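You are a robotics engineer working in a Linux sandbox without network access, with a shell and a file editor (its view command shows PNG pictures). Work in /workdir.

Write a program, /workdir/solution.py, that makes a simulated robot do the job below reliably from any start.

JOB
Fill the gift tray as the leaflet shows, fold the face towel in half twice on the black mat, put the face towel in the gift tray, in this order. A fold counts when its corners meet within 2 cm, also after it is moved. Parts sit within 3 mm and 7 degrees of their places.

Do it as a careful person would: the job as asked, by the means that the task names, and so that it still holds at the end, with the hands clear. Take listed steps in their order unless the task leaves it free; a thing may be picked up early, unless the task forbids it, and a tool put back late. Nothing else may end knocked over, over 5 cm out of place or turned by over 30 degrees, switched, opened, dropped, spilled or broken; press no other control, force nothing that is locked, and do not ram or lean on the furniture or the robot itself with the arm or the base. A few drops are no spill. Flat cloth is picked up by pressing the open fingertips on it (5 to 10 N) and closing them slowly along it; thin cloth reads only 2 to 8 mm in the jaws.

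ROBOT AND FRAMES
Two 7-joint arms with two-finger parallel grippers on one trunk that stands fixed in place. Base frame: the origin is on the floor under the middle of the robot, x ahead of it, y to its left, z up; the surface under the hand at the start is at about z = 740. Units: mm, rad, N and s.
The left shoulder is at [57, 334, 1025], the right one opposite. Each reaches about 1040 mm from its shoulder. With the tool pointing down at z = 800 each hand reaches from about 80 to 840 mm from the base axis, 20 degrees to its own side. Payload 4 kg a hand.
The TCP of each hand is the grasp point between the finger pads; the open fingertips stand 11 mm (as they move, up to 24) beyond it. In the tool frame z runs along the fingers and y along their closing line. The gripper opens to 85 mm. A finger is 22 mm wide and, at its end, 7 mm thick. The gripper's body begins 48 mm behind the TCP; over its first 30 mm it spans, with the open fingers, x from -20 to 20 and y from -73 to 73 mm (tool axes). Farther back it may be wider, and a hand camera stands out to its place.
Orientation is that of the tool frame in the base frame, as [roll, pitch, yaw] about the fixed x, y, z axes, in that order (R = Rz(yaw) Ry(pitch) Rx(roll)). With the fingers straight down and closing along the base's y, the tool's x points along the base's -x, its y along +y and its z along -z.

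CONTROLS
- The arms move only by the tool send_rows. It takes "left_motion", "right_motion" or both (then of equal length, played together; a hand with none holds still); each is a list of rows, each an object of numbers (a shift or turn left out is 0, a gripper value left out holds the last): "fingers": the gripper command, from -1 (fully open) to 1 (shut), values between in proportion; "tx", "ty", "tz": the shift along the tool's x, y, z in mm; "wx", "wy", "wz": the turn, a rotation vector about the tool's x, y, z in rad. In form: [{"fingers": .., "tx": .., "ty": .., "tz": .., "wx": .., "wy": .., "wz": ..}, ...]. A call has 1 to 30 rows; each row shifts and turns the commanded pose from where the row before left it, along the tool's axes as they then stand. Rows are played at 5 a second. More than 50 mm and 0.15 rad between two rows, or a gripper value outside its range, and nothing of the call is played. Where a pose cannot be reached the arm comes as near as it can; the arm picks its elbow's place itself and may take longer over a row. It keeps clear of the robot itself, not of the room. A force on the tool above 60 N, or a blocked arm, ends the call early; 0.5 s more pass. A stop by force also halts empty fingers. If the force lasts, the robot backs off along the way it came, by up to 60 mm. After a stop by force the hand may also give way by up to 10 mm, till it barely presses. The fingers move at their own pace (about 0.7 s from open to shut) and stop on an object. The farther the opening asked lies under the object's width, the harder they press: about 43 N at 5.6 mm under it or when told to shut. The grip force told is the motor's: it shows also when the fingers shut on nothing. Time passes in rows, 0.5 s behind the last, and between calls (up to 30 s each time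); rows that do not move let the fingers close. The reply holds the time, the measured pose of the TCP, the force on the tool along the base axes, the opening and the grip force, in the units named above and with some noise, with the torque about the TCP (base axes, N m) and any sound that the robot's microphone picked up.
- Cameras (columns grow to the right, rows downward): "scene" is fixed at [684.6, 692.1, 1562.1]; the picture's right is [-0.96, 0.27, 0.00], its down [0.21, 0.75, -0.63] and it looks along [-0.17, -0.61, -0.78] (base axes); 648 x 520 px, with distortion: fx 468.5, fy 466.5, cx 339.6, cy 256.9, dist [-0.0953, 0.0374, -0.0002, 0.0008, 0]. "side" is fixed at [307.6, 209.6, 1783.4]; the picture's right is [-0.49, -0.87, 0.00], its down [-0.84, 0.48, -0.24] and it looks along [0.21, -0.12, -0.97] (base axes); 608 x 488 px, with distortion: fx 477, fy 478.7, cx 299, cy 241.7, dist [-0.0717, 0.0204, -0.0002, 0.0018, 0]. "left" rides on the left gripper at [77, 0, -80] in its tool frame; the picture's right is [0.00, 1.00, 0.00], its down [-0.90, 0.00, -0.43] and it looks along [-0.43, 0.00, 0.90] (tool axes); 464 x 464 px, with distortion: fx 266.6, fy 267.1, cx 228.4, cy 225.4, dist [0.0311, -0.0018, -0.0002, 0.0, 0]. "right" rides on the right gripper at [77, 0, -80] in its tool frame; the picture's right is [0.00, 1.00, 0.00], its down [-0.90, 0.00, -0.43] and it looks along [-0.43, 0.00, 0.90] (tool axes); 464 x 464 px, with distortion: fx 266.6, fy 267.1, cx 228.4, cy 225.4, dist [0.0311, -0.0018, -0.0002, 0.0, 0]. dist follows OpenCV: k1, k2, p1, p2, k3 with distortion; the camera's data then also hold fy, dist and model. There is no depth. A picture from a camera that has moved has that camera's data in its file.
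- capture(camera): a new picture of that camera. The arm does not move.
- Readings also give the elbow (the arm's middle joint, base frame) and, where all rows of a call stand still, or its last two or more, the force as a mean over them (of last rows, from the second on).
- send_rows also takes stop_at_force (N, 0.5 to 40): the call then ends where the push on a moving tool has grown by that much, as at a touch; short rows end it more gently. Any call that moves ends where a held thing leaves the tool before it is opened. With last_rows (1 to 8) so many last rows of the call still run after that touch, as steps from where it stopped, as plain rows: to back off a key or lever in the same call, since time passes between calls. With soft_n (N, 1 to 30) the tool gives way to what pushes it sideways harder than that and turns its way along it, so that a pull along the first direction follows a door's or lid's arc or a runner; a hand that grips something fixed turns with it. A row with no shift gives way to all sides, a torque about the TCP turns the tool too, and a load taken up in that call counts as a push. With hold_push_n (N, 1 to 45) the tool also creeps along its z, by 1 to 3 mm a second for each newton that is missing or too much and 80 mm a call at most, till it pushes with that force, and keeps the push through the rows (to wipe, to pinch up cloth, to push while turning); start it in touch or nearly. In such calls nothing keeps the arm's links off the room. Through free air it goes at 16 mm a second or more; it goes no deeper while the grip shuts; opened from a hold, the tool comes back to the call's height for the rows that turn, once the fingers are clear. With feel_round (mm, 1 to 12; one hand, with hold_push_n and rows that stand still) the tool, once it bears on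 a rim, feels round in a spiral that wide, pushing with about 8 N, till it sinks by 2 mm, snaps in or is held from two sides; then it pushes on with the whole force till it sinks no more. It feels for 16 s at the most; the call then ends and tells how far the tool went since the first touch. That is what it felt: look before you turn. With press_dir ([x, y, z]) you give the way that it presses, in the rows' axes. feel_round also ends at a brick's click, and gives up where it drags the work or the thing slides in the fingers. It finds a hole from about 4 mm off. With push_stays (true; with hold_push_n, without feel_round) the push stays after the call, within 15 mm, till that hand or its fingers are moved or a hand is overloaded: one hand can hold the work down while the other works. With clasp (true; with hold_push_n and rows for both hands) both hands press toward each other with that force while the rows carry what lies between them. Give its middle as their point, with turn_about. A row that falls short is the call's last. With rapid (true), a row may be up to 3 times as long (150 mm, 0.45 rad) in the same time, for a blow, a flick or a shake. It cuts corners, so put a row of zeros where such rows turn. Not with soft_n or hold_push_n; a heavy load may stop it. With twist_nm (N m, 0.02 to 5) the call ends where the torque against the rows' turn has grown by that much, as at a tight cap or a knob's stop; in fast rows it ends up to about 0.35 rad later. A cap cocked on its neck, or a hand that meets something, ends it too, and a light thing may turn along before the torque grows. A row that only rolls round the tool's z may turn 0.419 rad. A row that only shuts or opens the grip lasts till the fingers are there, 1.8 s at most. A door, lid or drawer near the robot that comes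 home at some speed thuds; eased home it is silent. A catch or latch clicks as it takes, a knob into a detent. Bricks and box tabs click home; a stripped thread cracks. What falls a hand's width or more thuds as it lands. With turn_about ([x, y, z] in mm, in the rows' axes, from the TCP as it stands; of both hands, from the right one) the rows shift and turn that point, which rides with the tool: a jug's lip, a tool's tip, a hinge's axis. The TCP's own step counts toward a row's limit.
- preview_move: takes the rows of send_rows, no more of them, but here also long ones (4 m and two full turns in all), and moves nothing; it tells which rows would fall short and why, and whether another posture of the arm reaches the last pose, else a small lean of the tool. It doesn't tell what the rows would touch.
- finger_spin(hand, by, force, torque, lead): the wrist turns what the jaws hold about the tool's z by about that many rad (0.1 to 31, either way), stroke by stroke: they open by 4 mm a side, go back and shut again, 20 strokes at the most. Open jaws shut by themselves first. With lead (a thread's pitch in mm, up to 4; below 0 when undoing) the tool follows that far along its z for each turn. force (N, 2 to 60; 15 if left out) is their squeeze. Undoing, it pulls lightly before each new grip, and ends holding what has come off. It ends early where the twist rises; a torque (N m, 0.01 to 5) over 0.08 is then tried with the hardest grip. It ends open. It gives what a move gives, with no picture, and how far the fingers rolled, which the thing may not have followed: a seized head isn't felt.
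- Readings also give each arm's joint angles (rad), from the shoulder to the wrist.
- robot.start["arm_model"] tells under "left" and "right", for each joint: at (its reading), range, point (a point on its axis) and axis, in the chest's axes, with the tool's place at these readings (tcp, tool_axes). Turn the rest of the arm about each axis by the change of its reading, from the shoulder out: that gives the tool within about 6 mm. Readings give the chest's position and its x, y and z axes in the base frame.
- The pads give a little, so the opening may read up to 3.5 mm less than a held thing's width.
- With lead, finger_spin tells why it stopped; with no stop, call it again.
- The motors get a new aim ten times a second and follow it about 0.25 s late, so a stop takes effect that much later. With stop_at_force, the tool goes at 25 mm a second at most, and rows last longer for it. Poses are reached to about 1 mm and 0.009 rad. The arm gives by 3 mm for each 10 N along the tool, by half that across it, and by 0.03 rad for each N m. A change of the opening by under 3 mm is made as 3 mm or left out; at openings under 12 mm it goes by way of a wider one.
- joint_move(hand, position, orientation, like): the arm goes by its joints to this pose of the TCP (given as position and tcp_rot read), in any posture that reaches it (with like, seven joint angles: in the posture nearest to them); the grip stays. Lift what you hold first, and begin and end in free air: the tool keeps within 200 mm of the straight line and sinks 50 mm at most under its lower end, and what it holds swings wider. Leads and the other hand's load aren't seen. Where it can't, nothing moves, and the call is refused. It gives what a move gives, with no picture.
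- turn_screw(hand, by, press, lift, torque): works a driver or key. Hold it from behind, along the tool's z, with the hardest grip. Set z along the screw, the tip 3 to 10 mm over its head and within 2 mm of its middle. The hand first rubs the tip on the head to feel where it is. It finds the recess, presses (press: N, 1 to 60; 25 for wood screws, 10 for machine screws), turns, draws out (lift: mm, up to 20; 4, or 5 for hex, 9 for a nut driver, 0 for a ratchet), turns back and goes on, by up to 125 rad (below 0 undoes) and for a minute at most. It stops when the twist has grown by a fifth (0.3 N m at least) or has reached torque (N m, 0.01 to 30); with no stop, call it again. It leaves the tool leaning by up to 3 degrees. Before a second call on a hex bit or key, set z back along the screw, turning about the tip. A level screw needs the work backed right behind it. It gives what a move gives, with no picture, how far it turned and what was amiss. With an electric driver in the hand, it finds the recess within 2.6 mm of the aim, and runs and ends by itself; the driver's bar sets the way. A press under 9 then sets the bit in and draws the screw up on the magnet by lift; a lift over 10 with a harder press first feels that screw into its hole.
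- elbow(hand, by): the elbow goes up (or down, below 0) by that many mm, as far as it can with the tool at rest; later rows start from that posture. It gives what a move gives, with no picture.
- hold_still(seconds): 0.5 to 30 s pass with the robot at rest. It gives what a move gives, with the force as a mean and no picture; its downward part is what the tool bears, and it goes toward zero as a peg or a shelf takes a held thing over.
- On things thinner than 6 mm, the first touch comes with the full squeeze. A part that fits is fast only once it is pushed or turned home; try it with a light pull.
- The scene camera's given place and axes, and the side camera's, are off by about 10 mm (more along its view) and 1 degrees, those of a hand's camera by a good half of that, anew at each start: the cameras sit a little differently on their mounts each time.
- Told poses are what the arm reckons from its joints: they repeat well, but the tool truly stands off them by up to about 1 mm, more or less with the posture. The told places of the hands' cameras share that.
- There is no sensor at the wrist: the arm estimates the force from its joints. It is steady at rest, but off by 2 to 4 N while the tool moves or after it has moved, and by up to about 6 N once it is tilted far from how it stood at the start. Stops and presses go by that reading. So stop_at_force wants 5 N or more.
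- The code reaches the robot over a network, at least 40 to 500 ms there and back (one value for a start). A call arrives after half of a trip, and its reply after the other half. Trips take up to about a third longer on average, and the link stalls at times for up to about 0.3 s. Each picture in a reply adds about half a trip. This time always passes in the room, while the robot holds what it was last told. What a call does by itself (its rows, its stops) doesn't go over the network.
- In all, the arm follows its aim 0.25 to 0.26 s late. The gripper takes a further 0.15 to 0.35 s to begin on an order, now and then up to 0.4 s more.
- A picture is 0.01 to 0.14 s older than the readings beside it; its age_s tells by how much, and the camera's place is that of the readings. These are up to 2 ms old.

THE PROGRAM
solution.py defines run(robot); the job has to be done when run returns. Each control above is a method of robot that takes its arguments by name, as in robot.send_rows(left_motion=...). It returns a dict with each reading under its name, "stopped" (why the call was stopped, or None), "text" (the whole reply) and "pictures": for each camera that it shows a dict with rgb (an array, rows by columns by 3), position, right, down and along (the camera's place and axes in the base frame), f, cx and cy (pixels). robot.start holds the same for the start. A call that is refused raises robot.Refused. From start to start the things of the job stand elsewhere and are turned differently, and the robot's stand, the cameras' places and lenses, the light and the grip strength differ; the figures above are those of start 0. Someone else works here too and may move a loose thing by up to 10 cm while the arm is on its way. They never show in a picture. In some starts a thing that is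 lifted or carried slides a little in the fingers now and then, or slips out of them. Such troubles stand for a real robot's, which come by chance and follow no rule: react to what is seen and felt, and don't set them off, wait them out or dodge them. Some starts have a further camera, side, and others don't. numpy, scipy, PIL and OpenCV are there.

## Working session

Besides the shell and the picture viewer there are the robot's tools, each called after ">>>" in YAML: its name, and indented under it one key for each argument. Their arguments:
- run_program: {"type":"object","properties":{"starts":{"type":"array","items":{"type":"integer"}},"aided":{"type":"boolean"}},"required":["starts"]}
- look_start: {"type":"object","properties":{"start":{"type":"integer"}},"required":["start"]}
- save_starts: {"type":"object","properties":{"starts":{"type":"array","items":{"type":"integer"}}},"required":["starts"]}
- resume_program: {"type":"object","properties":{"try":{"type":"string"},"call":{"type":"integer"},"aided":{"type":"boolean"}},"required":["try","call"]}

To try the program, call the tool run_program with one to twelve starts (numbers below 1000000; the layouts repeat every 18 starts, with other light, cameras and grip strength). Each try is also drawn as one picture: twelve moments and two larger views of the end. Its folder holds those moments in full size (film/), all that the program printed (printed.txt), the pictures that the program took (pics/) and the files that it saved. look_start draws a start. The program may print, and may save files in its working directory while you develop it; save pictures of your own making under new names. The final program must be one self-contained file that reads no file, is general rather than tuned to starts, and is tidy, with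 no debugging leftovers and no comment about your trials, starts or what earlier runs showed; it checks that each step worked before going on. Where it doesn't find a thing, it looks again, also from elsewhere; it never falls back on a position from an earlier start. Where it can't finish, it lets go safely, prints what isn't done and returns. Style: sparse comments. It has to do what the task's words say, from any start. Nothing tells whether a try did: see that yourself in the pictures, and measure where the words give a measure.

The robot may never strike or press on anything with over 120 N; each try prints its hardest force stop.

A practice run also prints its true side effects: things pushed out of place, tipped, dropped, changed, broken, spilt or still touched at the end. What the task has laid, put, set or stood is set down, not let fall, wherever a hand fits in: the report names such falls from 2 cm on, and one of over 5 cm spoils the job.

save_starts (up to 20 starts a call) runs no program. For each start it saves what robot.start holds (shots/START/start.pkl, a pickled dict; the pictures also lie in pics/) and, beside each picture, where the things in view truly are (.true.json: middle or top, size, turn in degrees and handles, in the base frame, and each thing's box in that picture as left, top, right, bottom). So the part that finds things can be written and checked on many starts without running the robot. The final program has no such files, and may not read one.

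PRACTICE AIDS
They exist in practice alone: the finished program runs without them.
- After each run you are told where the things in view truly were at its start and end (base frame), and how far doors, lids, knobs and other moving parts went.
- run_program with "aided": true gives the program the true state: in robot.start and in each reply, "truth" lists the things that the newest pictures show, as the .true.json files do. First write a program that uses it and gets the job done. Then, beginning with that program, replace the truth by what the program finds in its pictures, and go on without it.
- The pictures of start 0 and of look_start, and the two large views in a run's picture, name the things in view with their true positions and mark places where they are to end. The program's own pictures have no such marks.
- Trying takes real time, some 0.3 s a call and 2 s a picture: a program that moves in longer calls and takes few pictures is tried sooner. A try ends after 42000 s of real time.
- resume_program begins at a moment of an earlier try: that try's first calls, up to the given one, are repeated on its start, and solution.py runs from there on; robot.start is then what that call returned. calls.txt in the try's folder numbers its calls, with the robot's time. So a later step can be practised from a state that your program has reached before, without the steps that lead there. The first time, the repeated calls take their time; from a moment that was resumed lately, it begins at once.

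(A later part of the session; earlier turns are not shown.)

```bash
cd /workdir; cat src/i_fold.py src/z_run.py dev/debug.py dev/x_carry.py
```

```text
# ---------------------------------------------------------------- folding the towel

# Folded once, as each hand sees it while it holds the edge. The slight skew
# makes up for the upper layer's lead in the second fold.
HELD_WIDTH = {"left": 129.0, "right": 133.0}
STRIP_WIDTH = 125.0
PACKET_LENGTH = 182.0
LEAD = 10.0
UNROLL = 41.0       # how far beyond the fingers a held edge comes to lie
PINCH_LINE = 52.0   # of the folded towel's pinches, from its open side


def arc(start, end, height):
    return [raised(start + (end - start) * (1 - np.cos(angle)) / 2, height * np.sin(angle))
            for angle in np.linspace(0.5, PI, 8)]


def folded_axes(outline):
    """A point of the line on which a folded towel is pinched, and the directions away from its open side and left."""
    (back, left), _ = outline.axes()
    return outline.centre + (PINCH_LINE - outline.reach(outline.centre, -back, 150)) * back, back, left


class Folder:
    def __init__(self, table):
        self.table, self.hands, self.cloth = table, table.hands, Cloth(table)
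        self.spreader = Spreader(self.cloth)
        self.folds, self.place = 0, None

    def finish(self):
        self.table.refresh()
        self.table.cloth = np.zeros((0, 2))
        for _ in range(20):
            try:
                if self.advance():
                    return
            except Trouble as trouble:
                print("face towel:", trouble)
                self.cloth.let_go()
        raise Trouble("the face towel does not lie folded in the tray")

    def advance(self):
        """Take the towel one step on. True once it lies folded in the tray."""
        if self.folds == 0:
            return self.first_fold(self.spreader.spread())
        outline = self.inspect()
        if self.folds == 1:
            return self.second_fold(outline)
        if box_gap(self.table.tray, TRAY_SIZE, outline.centre) > 0:
            return self.put_in_tray(outline)
        if box_gap(self.bay(), BAY_SIZE, outline.points).max() > 0:
            return self.slide(outline.centre, self.bay()[:2])
        return True

    def bay(self):
        return np.r_[to_base(self.table.tray, (BAY_X, 0, -BAY_DEPTH)), self.table.tray[3:]]

    def inspect(self):
        """The towel's outline, if it is as it should be after the folds made so far."""
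        cloth, folds, self.folds = self.cloth, self.folds, 0
        for _ in range(2):
            outline = cloth.overview(self.place + (40, 0), 1010, 742 + 8 * folds, cloth.nearer_hand(self.place))
            near, self.place = norm(outline.centre - self.place) < 40, outline.centre
            if near and outline.seen.all():
                break
        ways, size = outline.axes()
        short, long = ways[np.argsort(size)]
        length = outline.width(outline.centre, long)
        widths = np.array([outline.width(outline.centre + y * (length / 2 - 35) * long, short) for y in (-1, 1)])
        log(("", "STRIP", "PACKET")[folds], size, length, widths, outline.area / np.prod(size), fold_truth())  #D
        if not (abs(length - (TOWEL_LONG + 5, PACKET_LENGTH)[folds - 1]) < 22
                and np.abs(widths - STRIP_WIDTH).max() < 8 + 10 * folds and outline.area > 0.85 * np.prod(size)):
            raise Trouble("its corners do not meet")
        self.folds = folds
        return outline

    def creep(self, back, misses):
        """Bring the held edge on until misses() tells that it is where it belongs."""
        for _ in range(3):
            seen = misses()
            rest = {side: np.clip(np.nan_to_num(miss), 0, 30) for side, miss in seen.items()}
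            log("   creep", *seen.values(), *[self.hands.pose(side)[:2] for side in seen], towel_truth())  #D
            if max(rest.values()) < 3.5:
                return
            here = {side: self.hands.pose(side) for side in rest}
            there = {side: shifted(here[side], -miss * back) for side, miss in rest.items()}
            self.cloth.sweep([{side: raised((here[side] + there[side]) / 2, 16) for side in rest}, there], 8)

    def first_fold(self, outline):
        """Bring the far corners onto the near ones."""
        cloth, hands = self.cloth, self.hands
        (back, left), _ = outline.axes()
        for side, xy in zip(SIDES, outline.box()[[2, 1]]):
            cloth.take_corner(side, outline.corner_near(xy, 22), -SIGN[side] * left)
        left = unit(hands.pose("left")[:2] - hands.pose("right")[:2])
        back = -across(left)
        taut = {side: shifted(at_height(hands.pose(side), PINCH_Z + 13), 10 * back) for side in SIDES}
        cloth.move(taut, 8)
        cloth.move({side: arc(q, shifted(q, (UNROLL + 42 - TOWEL_SHORT) * back - LEAD * left), 78) for side, q in taut.items()}, 15)

        def miss(side):
            line = hands.pose(side)[:2] - 18 * SIGN[side] * left
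            return 2 * (cloth.outline(side, self.table.floor_at(line) + 4).width(line, back) - HELD_WIDTH[side])

        self.creep(back, lambda: {side: miss(side) for side in SIDES})
        self.folds, self.place = 1, (hands.pose("left")[:2] + hands.pose("right")[:2]) / 2 + 25 * back
        log("folding", hands.pose("left")[:3], hands.pose("right")[:3])  #D
        cloth.release(*SIDES)

    def second_fold(self, strip):
        """Bring the left end onto the right one."""
        cloth, hands = self.cloth, self.hands
        line, back, left = folded_axes(strip)
        cloth.pinch("left", Pinch(line + (strip.reach(line, left) - 16) * left, -back, 44.0, 2, -0.1 * left))
        log("   pinched", towel_truth(hands))  #D

        # Drawing it a little to the left leaves room for a hand between it and the gifts.
        end = line + (14 - strip.reach(line, -left)) * left
        room = min(part.gap(q, flat(end, q[2] + 20)) for part, q in self.table.places.items())
        pull = np.clip(80 - room, 4, 30) * left
        start = shifted(raised(hands.pose("left"), 8), pull)
        corner = end + pull - PINCH_LINE * back

        def path():
            return arc(start, pose(corner + PINCH_LINE * back + (UNROLL + 10) * left, PINCH_Z + 26, start[3]), 108)

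        def miss():
            return cloth.outline("left", 749).reach(hands.pose("left")[:2] - 20 * heading(start[3]), -left) - UNROLL

        cloth.move({"left": [start] + path()[:5]}, 18)
        seen = cloth.outline("left").corner_near(corner, 25)
        log("   lower corner", corner, seen, towel_truth())  #D
        corner = seen.place if seen else corner
        cloth.move({"left": path()[5:]}, 15)
        self.creep(left, lambda: {"left": miss()})
        log("folding", hands.pose("left")[:3])  #D
        self.folds, self.place = 2, hands.pose("left")[:2] + 50 * left + 12 * back
        cloth.release("left", towards=-left)

    def put_in_tray(self, packet):
        """Take the towel by its four corners and lay it in the bay, the closed end towards the gifts."""
        cloth, hands, table, tilt = self.cloth, self.hands, self.table, 0.28
        line, back, left = folded_axes(packet)
        pinch = Pinch(line - (packet.reach(line, -left) - 22) * left, -back, 56.0, 5, tilt * left)
        table.find_tray_again()
        table.make_room("right", pinch.place, packet.centre)
        cloth.pinch("right", pinch)
        log("   pinched", towel_truth(hands), fold_truth())  #D
        start = hands.pose("right")
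        cloth.move({"right": [shifted(raised(start, 150 * np.sin(angle)), 130 * (1 - np.cos(angle)) * left)
                              for angle in (0.4, 0.8, 1.2)] + [shifted(raised(start, 280), 110 * left)]}, 20)

        def over_bay(x, z):
            bay = self.bay()
            yaws = wrist_yaws("right", bay, start[3] + bay[3] - angle_of(left))
            yaw = yaws[0] if len(yaws) else nearest_yaw("right", bay, start[3])
            return pose(bay[:2] + x * heading(bay[3]), bay[2] + 24 + z, yaw, tilt * heading(bay[3]))

        cloth.move({"right": over_bay(75, 270)}, 25)
        log("   hanging", towel_truth(hands), fold_truth())  #D
        cloth.move({"right": [over_bay(75, 165)] + [over_bay(100 - 136 * np.sin(angle), 14 + 135 * np.cos(angle))
                                                    for angle in np.linspace(0.3, PI / 2, 5)]}, 14)
        log("   laid", hands.read("right", "ft_force"), towel_truth(hands), fold_truth())  #D
        self.place = self.bay()[:2]
        cloth.release("right")

    def slide(self, xy, goal):
        """Press the fingertips lightly on the folded towel and move it."""
        hands = self.hands
        q = self.cloth.pinch_pose("right", Pinch(xy, heading(self.table.tray[3]), 40.0))[1]
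        hands.travel({"right": raised(q, 70)}, 880, {"right": 40.0})
        hands.move({"right": q}, step=4, stop_at_force=5)
        hands.move({"right": shifted(raised(hands.pose("right"), 1), goal - xy)}, step=4)
        hands.move({"right": at_height(hands.pose("right"), 880)})
        self.place = goal


def run(robot):
    hands = Hands(robot)
    table = Table(hands)
    try:
        table.survey()
        Filler(table).fill()
        Folder(table).finish()
    except Trouble as trouble:
        print("Not done:", trouble)

# ---- development logging
import time as _time, json as _json
np.set_printoptions(precision=2, suppress=True, linewidth=250)
_D = {"truth": {}, "t": 0, "n": 0, "f": None, "t0": _time.time()}


def log(*a):
    if _D["f"] is None:
        _D["f"] = open("log.txt", "w") if not _D.get("offline") else __import__("sys").stdout
    print(f"{_D['t']:6.1f}", *[round(float(x), 2) if isinstance(x, (float, np.floating)) else x for x in a], file=_D["f"], flush=True)


def _take_truth(reply):
    _D["t"] = reply.get("t", _D["t"])
    for t in reply.get("truth", []) or []:
        _D["truth"][t["name"] + ("_top" if "top" in t else "")] = t


def log_call(hands, paths, k, options):
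    r = hands.readings
    _D["n"] += 1
    _take_truth(r)
    with open("moves.txt", "a") as f:
        for s, p in paths.items():
            print(_D["n"], r["t"], s, hands.pose(s), "miss", hands.pose(s) - p[k], "w", r[s + "_grip_width"], r[s + "_grip_force"], "F", r[s + "_ft_force"], "j7", r[s + "_joint angles"][6], options, (r["stopped"] or "")[:90], file=f)
    if r["stopped"] and "as was asked" not in r["stopped"]:
        log("STOP", r["stopped"][:200])
    for l in r["text"].split("\n"):
        if any(w in l.lower() for w in ("sound", "thud", "fell short", "short", "click")):
            log("TEXT", l[:250])


def log_capture(hands, side, reply):
    _D["n"] += 1
    _take_truth(reply)
    with open("shots.jsonl", "a") as f:
        print(_json.dumps({"n": _D["n"], "t": _D["t"], "side": side, "mount": hands.mount[side].tolist(), "hand": hands.pose(side).tolist(), "width": hands.width(side), "truth": _D["truth"]}), file=f)


def error(part, q):
    t = _D["truth"].get(part.name)
    if t is None or q is None:
        return ""
    e = to_base(q, (0, 0, part.height / 2)) - t["centre"]
    return f"err {e.round(1)} tilt {t['tilt']}" + (f" dyaw {np.rad2deg(wrap(q[3] - np.deg2rad(t['yaw']) - PI / 2, PI)):.1f}" if part.box else "")


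_print = print
def print(*a, **k):
    if "file" not in k:
        log("PRINT", *a)
    _print(*a, **k)


def tray_error(q):
    T = _D["truth"]
    if "gift tray" not in T or q is None:
        return ""
    t = T["gift tray"]
    return f"err {(q[:3] - t['centre'] - [0, 0, 15]).round(1)} {np.rad2deg(wrap(q[3] - np.deg2rad(t['yaw']) - PI / 2, PI)):.1f}"


def in_hand(view, part, q, hand):
    f, share = fit_part([view], part, q, (0.5, 0.5, 4, 0.01, 0.01, 0.01))
    return to_local(hand, f[:3]) - to_local(hand, q[:3]), share, error(part, q)


def test_drop(filler, side, part):
    pass


def towel_truth(hands=None):
    if hands is not None:
        r = hands.robot.capture(camera="scene")
        _take_truth(r)
        with open("shots.jsonl", "a") as f:
            print(_json.dumps({"n": 0, "t": _D["t"], "side": "scene", "mount": [0] * 6, "hand": [0] * 6, "width": 85, "truth": _D["truth"]}), file=f)
    t = _D["truth"].get("face towel")
    if t is None:
        return ""
    c = np.array(t["own_corners"])
    return f"TRUE {c.astype(int).tolist()} open {t['lies_open']} top {t['top_z']} sides {norm(c - np.roll(c, -1, 0)).round().astype(int).tolist()}".replace(", ", ",")


def corner_truth(corner):
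    t = _D["truth"].get("face towel")
    if t is None:
        return ""
    c = np.array(t["own_corners"])
    i = norm(c[:, :2] - corner.place).argmin()
    return f"nearest {'ABCD'[i]} off {(corner.place - c[i, :2]).round()} z {c[i, 2]}"


Corner.__repr__ = lambda c: f"<{c.place[0]:.0f},{c.place[1]:.0f} @{np.rad2deg(angle_of(c.inward)):.0f} f{c.flaw:.1f}>"


def side_look(towel, side, xy, yaw, z=850, lean=0.6):
    """dev: an oblique picture of the cloth at xy"""
    q = hand_at(np.r_[np.asarray(xy) - 150 * heading(yaw), z], nearest_yaw(side, xy, yaw), lean)
    towel.hands.travel({side: q}, 900, {side: OPEN}, 80)
    towel.hands.look(side)
    towel.hands.move({side: at_height(q, 950) * [1, 1, 1, 1, 0, 0]}, slack=80)


def fold_truth():
    t = _D["truth"].get("face towel")
    if t is None:
        return ""
    c = np.array(t["own_corners"])
    d = norm(c[:, None, :2] - c[None, :, :2])
    return f"AB {d[0,1]:.0f} CD {d[2,3]:.0f} AD {d[0,3]:.0f} BC {d[1,2]:.0f} AC {d[0,2]:.0f} BD {d[1,3]:.0f} B-A {(c[1]-c[0]).astype(int)} C-D {(c[2]-c[3]).astype(int)} D-A {(c[3]-c[0]).astype(int)}"

import os as _os
START = int(_os.getcwd().split("start")[-1]) if "start" in _os.getcwd() else 0


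def trial(self, kind):
    cloth, hands, table = self.cloth, self.hands, self.table
    packet = cloth.overview(self.place + (40, 0), 1010, 758, "left")
    self.place = packet.centre
    log("BEFORE", kind, packet.axes()[1], fold_truth())
    line, back, left = folded_axes(packet)
    middle = packet.box().mean(0)
    corner = line - PINCH_LINE * back - packet.reach(line, -left) * left
    diag = unit(back + left)
    pinch = {"end": Pinch(line - (packet.reach(line, -left) - 22) * left, -back, 56.0, 5, 0.28 * left),
             "long": Pinch(middle, left, 75.0, 5),
             "long50": Pinch(middle, left, 54.0, 5),
             "short": Pinch(middle, -back, 75.0, 5),
             "diag": Pinch(middle, unit(corner - middle), 70.0, 5),
             "tip": Pinch(corner + 42 * diag, -diag, 56.0, 5)}[kind]
    side = "right" if kind == "end" else "left"
    table.make_room(side, pinch.place, packet.centre)
    cloth.pinch(side, pinch)
    log("   pinched", towel_truth(hands), fold_truth())
    start = hands.pose(side)
    if kind in ("end", "tip"):
        way = left if kind == "end" else diag
        up = [shifted(raised(start, 150 * np.sin(angle)), 130 * (1 - np.cos(angle)) * way) for angle in (0.4, 0.8, 1.2)]
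        cloth.move({side: up + [shifted(raised(start, 280), 110 * way)]}, 20)
        log("   hanging", hands.width(side), towel_truth(hands), fold_truth())
        cloth.move({side: [shifted(raised(start, 175), 110 * way)] + [shifted(raised(start, 16 + 135 * np.cos(a)), 136 * (1 - np.sin(a)) * way) for a in np.linspace(0.3, PI / 2, 5)]}, 14)
        log("   laid", hands.read(side, "ft_force"), towel_truth(hands), fold_truth())
        cloth.release(side, towards=-left if kind == "end" else (0, 0))
    else:
        cloth.move({side: raised(start, 160)}, 14)
        log("   hanging", hands.width(side), towel_truth(hands), fold_truth())
        cloth.move({side: raised(start, 70)}, 20)
        cloth.move({side: raised(start, 6)}, 6)
        log("   laid", hands.read(side, "ft_force"), towel_truth(hands), fold_truth())
        cloth.trail.clear()
        hands.grip({side: min(pinch.opening + 8, OPEN)}, 14)
        hands.move({side: raised(hands.pose(side), 36)}, step=10)
        hands.move({side: raised(hands.pose(side), 80)})


def _finish(self):
    self.table.refresh()
    self.table.cloth = np.zeros((0, 2))
    t0 = _D["t"]
    while self.folds < 2:
        if _D["t"] > t0 + 420:
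            return
        try:
            self.advance()
        except Trouble as trouble:
            print("face towel:", trouble)
            self.cloth.let_go()
    kinds = ["long", "short", "diag", "tip", "long50", "end"]
    kind = kinds[START % 6]
    for k in range(3):
        try:
            trial(self, kind)
        except Trouble as trouble:
            print("trial:", trouble)
            self.cloth.release(*self.cloth.trail)
    packet = self.cloth.overview(self.place + (40, 0), 1010, 758, "left")
    log("BEFORE", "-", packet.axes()[1], fold_truth())


Folder.finish = _finish
_advance = Filler.advance
def _adv(self, part, unsure):
    if _D["t"] > 800:
        self.table.filled.append(part)
        return
    return _advance(self, part, unsure)
Filler.advance = _adv
```

```bash
cd /workdir; cat src/c_things.py src/e_room.py
```

```text
# ---------------------------------------------------------------- things

@dataclass(frozen=True)
class Part:
    """A gift. Its frame has the origin in the middle of its foot and z along its height."""
    name: str
    profile: tuple      # (height, radius) from foot to top
    tint: tuple         # hue from, hue to, least saturation
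    coloured: tuple     # heights between which it has that tint
    faint: float        # how much of the tint shows below them
    hold_from: float    # height of the fingertips on it
    pocket_y: float
    pocket: tuple       # diameter, or length and width
    box: tuple = None   # length and width, if it is not round

    @property
    def height(self):
        return self.profile[-1][0]

    @property
    def radius(self):
        return max(r for _, r in self.profile)

    def gap(self, q, points):
        """Distance of points from its surface."""
        local = to_local(q, points)
        if self.box:
            side = box_gap(np.zeros(6), self.box, local[..., :2])
        else:
            side = norm(local[..., :2]) - self.radius
        ends = np.abs(local[..., 2] - self.height / 2) - self.height / 2
        return np.hypot(np.maximum(side, 0), np.maximum(ends, 0)) + np.minimum(np.maximum(side, ends), 0)

    def section(self, z):
        if self.box:
            return rectangle(self.box, step=7, inset=2)
        return circle(2 * np.interp(z, *np.transpose(self.profile)), count=20)

    def hull(self, q):
        return to_base(q, np.vstack([flat(self.section(z)[0], z) for z, _ in self.profile]))

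    def middle(self, q):
        return to_base(q, (0, 0, self.height / 2))

    def resting(self, q, xy, floor):
        """q moved so that the part's middle is over xy and it touches the floor."""
        return q + np.r_[xy - self.middle(q)[:2], floor - self.hull(q)[:, 2].min(), 0, 0, 0]

    def stances(self, tilts):
        """Poses at the origin for each way in which it can be turned with one of these tilts."""
        for tilt in tilts:
            if self.box:
                period = {0: PI, PI / 2: PI / 2}.get(tilt, 2 * PI)
                yaws = np.arange(0, period, PI / 8) if tilt <= PI / 2 else []
            else:
                yaws = np.arange(0, 2 * PI, PI / 8) if 0 < tilt < PI else [0.0]
            for yaw in yaws:
                yield pose((0, 0), 0, yaw, tilt * across(heading(yaw)))

    def skin(self):
        """Points of its surface, their normals, and how much of its tint they have."""
        points, normals = [], []
        for z in np.arange(3, self.height, 5.5):
            xy, normal = self.section(z)
            points.append(flat(xy, z))
            normals.append(flat(normal))
        for (z, up), share in product(((0, -1), (self.height, 1)), (0.25, 0.5, 0.7, 0.88)):
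            xy = self.section(z)[0] * share
            points.append(flat(xy, z))
            normals.append(flat(xy * 0, up))
        points = np.vstack(points)
        tinted = np.where(points[:, 2] < self.coloured[0], self.faint, points[:, 2] <= self.coloured[1])
        return points, np.vstack(normals), tinted

    def silhouette(self, view, q):
        """Points, tangents and outward directions of its contour in a view."""
        eye = to_local(q, view.eye)
        up = np.array([0.0, 0.0, 1.0])
        pieces, rings = [], []
        for z, radius in self.profile:
            xy, normal = rectangle(self.box, step=4, inset=0.5) if self.box else circle(2 * radius, count=36)
            rings.append(flat(xy, z))
            pieces.append((rings[-1], flat(across(normal)), flat(normal)))
        for (z0, r0), (z1, r1) in zip(self.profile, self.profile[1:]):
            share = np.linspace(0.1, 0.9, int((z1 - z0) / 3) + 1)[:, None]
            if self.box:
                feet = [np.multiply(self.box, signs) / 2 for signs in product((1, -1), repeat=2)]
            else:
                graze = np.arccos(min(r0 / max(norm(eye[:2]), 1e-3), 1))
                feet = [r0 * heading(angle_of(eye) + side * graze) for side in (1, -1)]
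            for foot in feet:
                low, high = np.r_[foot, z0], np.r_[foot * r1 / r0, z1]
                line = low + share * (high - low)
                pieces.append((line, line * 0 + unit(high - low), line * 0 + flat(unit(foot))))
        points, tangents, outward = (np.vstack(column) for column in zip(*pieces))
        outward = outward + 0.3 * up * np.sign(points[:, 2:] - self.height / 2)
        outward = unit(np.cross(tangents, points - eye)) * np.sign(
            np.sum(np.cross(tangents, points - eye) * outward, 1))[:, None]
        filled = np.zeros(4 * np.array(view.val.shape), np.uint8)
        for pair in zip(rings, rings[1:]):
            corners = np.round(4 * view.project(to_base(q, np.vstack(pair)))).astype(np.int32)
            cv2.fillConvexPoly(filled, cv2.convexHull(corners), 1)
        free = sample(filled, 4 * view.project(to_base(q, points + 0.7 * outward))) == 0
        return points[free], tangents[free], outward[free]


PARTS = (
    Part("face cream jar", ((0, 21), (32, 21), (33, 21.5), (43, 21.4)), (255, 320, 0.15), (32, 44), 0,
         25, 66.7, (42.8,)),
    Part("lip balm", ((0, 8.9), (66.3, 8.9)), (335, 373, 0.25), (48, 67), 0.3, 33, 22.4, (18.7,)),
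    Part("wrapped soap", ((0, 25), (50, 25)), (85, 155, 0.12), (0, 50), 0, 27, -8.45, (51.1, 21.6), box=(50, 20)),
    Part("roll-on perfume", ((0, 11), (56, 11), (57, 10.6), (79.5, 10.6)), (214, 250, 0.22), (44, 56), 0.2,
         38, -39.8, (22.8,)),
    Part("serum bottle", ((0, 14), (49, 14), (57, 9), (70, 8.7), (71, 5.5), (86, 5)), (8, 44, 0.45), (42, 70), 0.1,
         28, -74.65, (28.8,)),
)


def match_scores(views, part, q, shifts):
    """How well the part's colour fits at q moved by each of the shifts; NaN where no view shows it."""
    points, normals, coloured = part.skin()
    turn = turn_of(q)
    total, weights = np.zeros(len(shifts)), np.zeros(len(shifts))
    for view in views:
        placed = to_base(q, points)
        facing = np.maximum(np.sum(normals @ turn.T * unit(view.eye - placed), 1) - 0.1, 0)
        shown = facing > 0
        if not view.sees(placed[shown]).any():
            continue
        rim, _, outward = part.silhouette(view, q)
        around = to_base(q, rim + 4.5 * outward)[::2]
        uv = view.project(np.vstack([placed[shown], around]) + flat(shifts)[:, None])
        tint, clear = sample(view.tint(*part.tint), uv), sample(view.clear, uv)
        count, inner = shown.sum(), facing[shown] * coloured[shown]
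        bare = facing[shown] * (coloured[shown] == 0)
        mean = [np.sum(tint[:, span] * clear[:, span] * w, 1) / (np.sum(clear[:, span] * w, 1) + least)
                for span, w, least in ((np.s_[:count], inner, 1), (np.s_[:count], bare, 10), (np.s_[count:], 1, 1))]
        weight = band(clear[:, :count].mean(1), 0.7, 9, 0.4) * inner.sum() ** 2 / norm(view.eye - q[:3])
        total += weight * (mean[0] - 0.4 * mean[1] - 1.2 * mean[2])
        weights += weight
    return np.where(weights > 0, total / np.maximum(weights, 1e-9), np.nan)


def best_shift(views, part, q, reach, step):
    steps = np.arange(-reach, reach + 0.1, step)
    shifts = np.array(list(product(steps, steps)))
    scores = np.nan_to_num(match_scores(views, part, q, shifts), nan=-1)
    return scores.max(), q + np.r_[shifts[scores.argmax()], 0, 0, 0, 0]


def blob_places(views, part):
    """Rough places of the patches of a part's colour that are about its size."""
    places = []
    for view in views:
        mask = ((view.tint(*part.tint) > 0.4) & (view.clear > 0)).astype(np.uint8)
        _, _, stats, centres = cv2.connectedComponentsWithStats(
            cv2.morphologyEx(mask, cv2.MORPH_CLOSE, np.ones((3, 3))))
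        for area, centre in zip(stats[1:, cv2.CC_STAT_AREA], centres[1:]):
            place = view.on_plane(centre, TABLE_Z + np.mean(part.coloured))[0]
            size = area * ((place - view.eye) @ view.axes[2] / view.lens[0, 0]) ** 2
            if area > 3 and 0.015 < size / (2 * part.radius * part.height) < 2.2:
                places.append((size, place[:2]))
    kept = []
    for _, xy in sorted(places, key=lambda item: -item[0]):
        if all(norm(xy - other) > 12 for other in kept):
            kept.append(xy)
    return kept


def is_upright(q):
    return norm(q[4:]) < 0.2


def fit_part(views, part, q, spread=None, rims_only=False):
    """The pose refined by the part's edges, and the share of them that is seen."""
    def outline(view, at):
        points, tangents, outward = part.silhouette(view, at)
        used = (tangents[:, 2] == 0) & (points[:, 2] > 0) | (not rims_only)
        yield view.rgb, points[used], tangents[used], outward[used]

    if spread is None:
        spread = (5, 5, 0.01, 0.2, 1e-4, 1e-4) if is_upright(q) else (5, 5, 4, 0.15, 0.15, 0.15)
    return fit_outline(views, outline, q, np.multiply(spread, (1, 1, 1, 1 if part.box else 1e-4, 1, 1)), (4, 2.5, 2))


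def find_mat(views):
    grid = Grid((150, -450), (950, 550), 5)
    val, seen = grid.plan(views, lambda view: view.val / np.percentile(view.val[view.clear > 0], 85), MAT_Z)
    sat, _ = grid.plan(views, lambda view: view.sat, MAT_Z)
    likeness = np.clip((0.6 - val) / 0.12, -1, 1) * seen * (sat < 0.25)
    score, xy, yaw = find_rectangle(grid, likeness.astype(np.float32), MAT_SIZE, np.arange(-0.3, 0.31, 0.05))
    return pose(xy, MAT_Z, yaw) if score > 0.4 else None


def mat_outline(view, q):
    points, normals = rectangle(MAT_SIZE, step=8)
    bare = np.max([sample(view.sat, view.project(to_base(q, flat(points + normals * out)))) for out in (-12, 12)], 0)
    points, normals = points[bare < 0.2], normals[bare < 0.2]
    yield view.val, flat(points), flat(across(normals)), flat(normals)


def tray_top(mat, tray):
    """The height of the tray's top, which is a little more where it stands partly on the mat."""
    rim = to_base(tray, flat(rectangle(TRAY_SIZE, step=20)[0]))[:, :2]
    return TABLE_Z + TRAY_HEIGHT + 1.5 * (box_gap(mat, MAT_SIZE, rim) < 0).any()


def tray_outline(filled):
    """The tray's edges for fit_outline, without the pockets of the parts in `filled`."""
    def outline(view, q):
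        eye = to_local(q, view.eye)[:2]
        shapes = []
        for size, centre, image in ((TRAY_SIZE, (0, 0), view.rgb), (BAY_SIZE, (BAY_X, 0), view.val)):
            points, normals = rectangle(size, centre, step=10)
            far = np.sum((points - eye) * normals, 1) > 10
            shapes.append((image, points[far], normals[far]))
        for part in PARTS:
            centre = (POCKET_X, part.pocket_y)
            if part not in filled:
                shapes.append((view.val, *(rectangle(part.pocket, centre, step=4) if part.box
                                           else circle(part.pocket[0], centre))))
        for image, points, normals in shapes:
            yield image, flat(points), flat(across(normals)), flat(normals)

    return outline


def find_tray(views, filled):
    grid = Grid((150, -750), (950, 300), 4)
    top = TABLE_Z + TRAY_HEIGHT
    wood, seen = grid.plan(views, lambda view: view.tint(20, 70, 0.17, 0.2) * band(view.sat, -9, 0.62, 0.1), top - 8)
    score, xy, yaw = find_rectangle(grid, ((2 * wood - 1) * seen).astype(np.float32), TRAY_SIZE,
                                    np.arange(0, PI, 0.05))
    if score < 0.5:
        return None
    fits = [fit_outline(views, tray_outline(filled), pose(xy, top + 1, yaw + flip),
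                        (10, 10, 3, 0.05, 0.003, 0.003), (8, 5, 3, 2)) for flip in (0, PI)]
    return max(fits, key=lambda fit: fit[1])[0]


# ---------------------------------------------------------------- the table

HIGH_Z = 1060.0     # clear of everything on the table
OVER_Z = 915.0      # clear of everything in the work area
# The work area, from the middle of the mat. The leaflet leans back behind it.
AREA_FRONT, AREA_BACK, AREA_LEFT, AREA_RIGHT = -230.0, 205.0, 375.0, -520.0
LEAFLET_LEFT = 220.0
TOWEL_TINT = (39, 80, 0.22, 0.25)


class Table:
    """What is known of the things on the table, and the looking that keeps it up to date."""

    def __init__(self, hands):
        self.hands = hands
        self.mat = self.tray = None
        self.places = {}
        self.filled = []
        self.cloth = np.zeros((0, 2))

    # -- room

    def pocket(self, part):
        """The pose of a part in its pocket."""
        return np.r_[to_base(self.tray, (POCKET_X, part.pocket_y, -POCKET_DEPTH)), self.tray[3:]]

    def floor_at(self, xy):
        local = to_local(self.tray, flat(xy, self.tray[2]))[..., :2]
        in_bay = box_gap(pose((BAY_X, 0), 0), BAY_SIZE, local) < 0
        return np.where(box_gap(self.tray, TRAY_SIZE, xy) < 0, self.tray[2] - BAY_DEPTH * in_bay,
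                        np.where(box_gap(self.mat, MAT_SIZE, xy) < 0, MAT_Z, TABLE_Z))[()]

    def border_gap(self, points, thing=None):
        """Distance of points from what stands round the work area, which widens to take in a thing."""
        x, y, z = np.moveaxis(points - np.r_[self.mat[:2], TABLE_Z], -1, 0)
        back, left, beside = AREA_BACK, AREA_LEFT, LEAFLET_LEFT
        if thing is not None:
            tx, ty = thing[:2] - self.mat[:2]
            left = max(left, ty + 45)
            if tx > back + 50 and ty > 100:
                beside = min(beside, ty - 30)
            elif ty < beside:
                back = max(back, tx + 25)
        leaflet = np.maximum.reduce([0.9 * (back + 0.48 * z - x), y - beside, z - 275])
        return np.minimum.reduce([leaflet, np.maximum(left - y, z - 160), np.maximum(y - AREA_RIGHT, z - 90)])

    def tray_gap(self, points):
        local = to_local(self.tray, points)
        return np.maximum.reduce([box_gap(np.zeros(6), TRAY_SIZE, local[:, :2]), local[:, 2],
                                  -box_gap(pose((BAY_X, 0), 0), BAY_SIZE, local[:, :2])])

    def gap(self, points, part=None, leeway=0.0):
        """Distance of points from everything but the table and that part."""
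        gaps = [self.border_gap(points, self.places.get(part)) + leeway, self.tray_gap(points)]
        gaps += [other.gap(q, points) for other, q in self.places.items() if other is not part]
        if len(self.cloth):
            beside = norm(points[:, None, :2] - self.cloth).min(1)
            gaps.append(np.maximum(beside + 4, points[:, 2] - TABLE_Z - 45))
        return np.min(gaps, 0)

    # -- looking

    def outlook(self, side, xy, z=HIGH_Z, yaw=0.0, back=0.0):
        """A pose to look from, lifted until the hand is clear of what stands round the work area."""
        yaw = nearest_yaw(side, xy, yaw)
        place = np.asarray(xy) - back * heading(yaw)
        q = pose(place, z, nearest_yaw(side, place, yaw))
        while q[2] < HIGH_Z and self.border_gap(to_base(leaned(side, q), gripper_points(OPEN))).min() < 12:
            q = raised(q, 20)
        return q

    def look_from(self, goals, height=OVER_Z):
        self.hands.travel(goals, height, dict.fromkeys((side for side in goals if not self.hands.holds(side)), OPEN), 80)
        return {side: self.hands.look(side) for side in goals}

    def make_room(self, side, *places):
        """Take the other hand away from where this one is to work."""
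        other = OTHER[side]
        least = max(SIGN[other] * place[1] for place in places) + 330
        if SIGN[other] * self.hands.pose(other)[1] < least - 20:
            xy = (min(self.mat[0] - 70, 450), SIGN[other] * max(least, 200))
            self.hands.travel({other: self.outlook(other, xy)}, OVER_Z)

    def survey(self):
        """Find the mat and the tray, and by their edges how the cameras sit on the hands."""
        views = {side: [] for side in SIDES}
        for x, y in ((430, 215), (520, 170), (330, 280), (500, 330)):
            goals = {side: self.outlook(side, (x, y * SIGN[side]), 1130) for side in SIDES}
            for side, view in self.look_from(goals, HIGH_Z).items():
                views[side].append(view)
            self.mat = find_mat(views["left"] + views["right"])
            self.tray = find_tray(views["right"][-1:], self.filled)
            if self.mat is not None and self.tray is not None and self.calibrate():
                return
        raise Trouble("the mat or the tray is not to be seen")

    def calibrate(self):
        views = {side: [] for side in SIDES}
        pockets = to_base(self.tray, (POCKET_X - 40, 0, 0))[:2]
        turns = azimuth("right", pockets) - np.array([0.1, 1.6, 3.1, 4.6])
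        for offset, left_yaw, right_yaw, z in zip(((-60, 230), (60, 200), (0, 200), (150, 230)),
                                                  (0, PI / 2, PI, 0.6), turns, (990, 930, 990, 930)):
            goals = {"left": self.outlook("left", self.mat[:2] + offset, HIGH_Z, left_yaw),
                     "right": self.outlook("right", pockets, z, right_yaw)}
            for side, view in self.look_from(goals).items():
                views[side].append(view)
        mount_spread = (6, 6, 6, 0.012, 0.012, 0.012)
        self.mat, mat_share = fit_outline(views["left"], mat_outline, self.mat, (10, 10, 0.1, 0.05, 1e-4, 1e-4),
                                          (10, 6, 4, 2, 2), mount_spread)
        self.tray, share = fit_outline(views["right"], tray_outline(self.filled),
                                       at_height(self.tray, tray_top(self.mat, self.tray)),
                                       (10, 10, 0.05, 0.05, 0.01, 0.01), (12, 8, 5, 3, 2, 2), mount_spread)
        log("calibrated", self.mat, self.tray, mat_share, share, *self.hands.mount.values())  #D
        if mat_share < 0.6 or share < 0.75:
            self.hands.mount["left"][:] = self.hands.mount["right"][:] = 0
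            return False
        self.spot_parts(views["left"])
        return True

    def follow_tray(self, view, hidden=()):
        """Bring the tray's pose up to date from a view. False if it does not show the tray."""
        def fit(start, spread, reaches):
            parts = [part.hull(carried(self.pocket(part), self.tray, start)) for part in self.filled]
            return fit_outline([view.without([*parts, *hidden])], tray_outline(self.filled), start, spread, reaches)

        tray, share = fit(self.tray, (3, 3, 0.02, 0.02, 2e-4, 2e-4), (5, 3, 2))
        if share < 0.62 and (found := find_tray([view], self.filled)) is not None:
            tray, share = fit(at_height(found, tray_top(self.mat, found)), (3, 3, 0.02, 0.02, 0.005, 0.005), (4, 2, 2))
        log("tray", tray, share, tray_error(tray))  #D
        if share < 0.62:
            return False
        self.tray = tray
        self.places.update({part: self.pocket(part) for part in self.filled})
        return True

    def find_tray_again(self):
        for shift in ((0, 0), (-60, 80), (60, -80)):
            goal = self.outlook("right", self.tray[:2] + shift, 1100, back=40)
            self.make_room("right", goal)
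            if self.follow_tray(self.look_from({"right": goal})["right"]):
                return
        raise Trouble("the tray is not to be seen")

    def refresh(self):
        """Look over the whole work area again."""
        goals = {"left": self.outlook("left", self.mat[:2] + (-70, 190), 1080),
                 "right": self.outlook("right", (self.tray[0] - 50, min(self.tray[1], self.mat[1] - 230)))}
        views = list(self.look_from(goals).values())
        if not self.follow_tray(views[1]):
            self.find_tray_again()
        grid = Grid(self.mat[:2] - 330, self.mat[:2] + 330, 6)
        yellow, _ = grid.plan(views, lambda view: view.tint(*TOWEL_TINT), TABLE_Z + 10)
        mask = cv2.morphologyEx((yellow > 0.4).astype(np.uint8), cv2.MORPH_OPEN, np.ones((3, 3)))
        mask[box_gap(self.tray, TRAY_SIZE, grid.xy) < 15] = 0
        self.cloth = grid.xy[::2, ::2][mask[::2, ::2] > 0]
        return views

    # -- parts

    def last_seen(self, part):
        return part.middle(self.places[part])[:2] if part in self.places else None

    def sightings(self, views, part, tilts, known):
        """(score, pose) of what looks like the part, the likeliest first."""
        seeds = [xy for xy in blob_places(views, part) if AREA_FRONT - 10 < xy[0] - self.mat[0] < 430
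                 and AREA_RIGHT + 30 < xy[1] - self.mat[1] < 470]
        if known is not None:
            seeds = [known] + sorted(seeds, key=lambda xy: norm(xy - known))
        found = []
        for xy in seeds[:7]:
            score, q = max((best_shift(views, part, part.resting(stance, xy, self.floor_at(xy)), 15, 3)
                            for stance in part.stances(tilts)), key=lambda item: item[0])
            if score > 0.1:
                score = (score + fit_part(views, part, q)[1]) / 2
                found.append((score - (0 if known is None else min(norm(part.middle(q)[:2] - known), 300) / 1500), q))
        return sorted(found, key=lambda item: -item[0])

    def spot_parts(self, views):
        """Note where the loose parts stand."""
        for part in PARTS:
            if part not in self.filled and is_upright(self.places.get(part, np.zeros(6))):
                for score, q in self.sightings(views, part, [0], self.last_seen(part))[:1]:
                    log("spot", part.name, score, q, error(part, q))  #D
                    if score > 0.35:
                        self.places[part] = q

    def views_round(self, side, xy, yaws, z=OVER_Z):
        goals = [self.outlook(side, xy, z, yaw, back=55) for yaw in yaws]
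        self.make_room(side, *goals)
        return [self.look_from({side: goal})[side] for goal in goals]

    def stance_in(self, views, part, xy):
        """(score, pose) of a part near xy that may stand, lie or lean, also on top of something."""
        floor = self.floor_at(xy)
        tries = [best_shift(views, part, part.resting(stance, xy, floor + lift), 24, 4)
                 for stance in part.stances((0, 0.6, 1.1, PI / 2, 2.0, PI)) for lift in (0, 14, 30)]
        tries.sort(key=lambda item: -item[0])
        kept = []
        for _, q in tries:
            if len(kept) < 7 and all(norm(turn_of(q)[:, 2] - turn_of(other)[:, 2]) > 0.6 or
                                     (part.box and abs(wrap(q[3] - other[3], PI)) > 0.5) for other in kept):
                kept.append(q)
        fits = []
        for q in kept:
            along = [q + np.r_[turn_of(q)[:, 2] * shift, 0, 0, 0] for shift in ([0] if is_upright(q) else range(-21, 22, 7))]
            q = max(along, key=lambda q: fit_part(views, part, q, (3, 3, 3, 0.15, 0.15, 0.15))[1])
            for _ in range(2):
                q, share = fit_part(views, part, q, (5, 5, 5, 0.2, 0.2, 0.2))
            fits.append(((best_shift(views, part, q, 0, 1)[0] + 2 * share) / 3, q))
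        log("   stances", *[f"{s:.2f}/{np.rad2deg(norm(q[4:])):.0f}@{np.rad2deg(angle_of(-q[4:])):.0f}" for s, q in fits])  #D
        return max(fits, key=lambda item: item[0])

    def sits(self, part, views):
        """Whether the views show the part down in its pocket."""
        q = self.pocket(part)
        sunk, proud = (fit_part(views, part, raised(q, lift), (1, 1, 1, 0.01, 0.01, 0.01), True)[1]
                       for lift in (0, POCKET_DEPTH))
        log("   sits", sunk, proud, error(part, q))  #D
        return sunk > max(proud, 0.35)

    def examine(self, part, xy):
        """Look at a place from three sides. True if the part is there; its pose is then noted."""
        side = min(SIDES, key=lambda side: abs(norm(xy - shoulder(side)[:2]) - 500))
        at_pocket = norm(xy - self.pocket(part)[:2]) < 20
        side = "right" if at_pocket else side
        views = self.views_round(side, xy, azimuth(side, xy) + SIGN[side] * np.array([0.3, 2.1, 4.0]))
        if at_pocket and self.sits(part, views):
            self.places[part] = self.pocket(part)
            return True
        near = [part.middle(q)[:2] for _, q in self.sightings(views, part, (0, PI / 2, PI), xy)]
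        score, q = self.stance_in(views, part, next((seen for seen in near if norm(seen - xy) < 90), xy))
        log("examine", part.name, xy, score, q, error(part, q))  #D
        if score > 0.45:
            xy = part.middle(q)[:2]
            standing = is_upright(q) and abs(q[2] - self.floor_at(xy)) < 5
            self.places[part] = pose(xy, self.floor_at(xy), q[3]) if standing else q
        return score > 0.45

    def search(self, part):
        """Find a part that may have been moved or have fallen over, looking from more and more places."""
        views, tried = self.refresh(), [self.pocket(other)[:2] for other in self.filled]
        known = self.last_seen(part)
        for look in range(10):
            if look:
                offset = np.array([(80, -60)[look % 2], (320, 220, 170)[look % 3]])
                goals = {side: self.outlook(side, self.mat[:2] + offset * (1, SIGN[side]), 1020 if look < 3 else 940,
                                            SIGN[side] * (look * 1.75 % 5.5)) for side in SIDES}
                views = views[-2:] + list(self.look_from(goals).values())
            for score, q in self.sightings(views, part, (0, PI / 2, PI), known)[:3]:
                xy = part.middle(q)[:2]
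                log("  sighting", score, xy, error(part, q))  #D
                if score > (0.15 if look > 1 else 0.3) and all(norm(xy - other) > 18 for other in tried):
                    tried.append(xy)
                    if self.examine(part, xy):
                        return
        raise Trouble("it is not to be seen")
```

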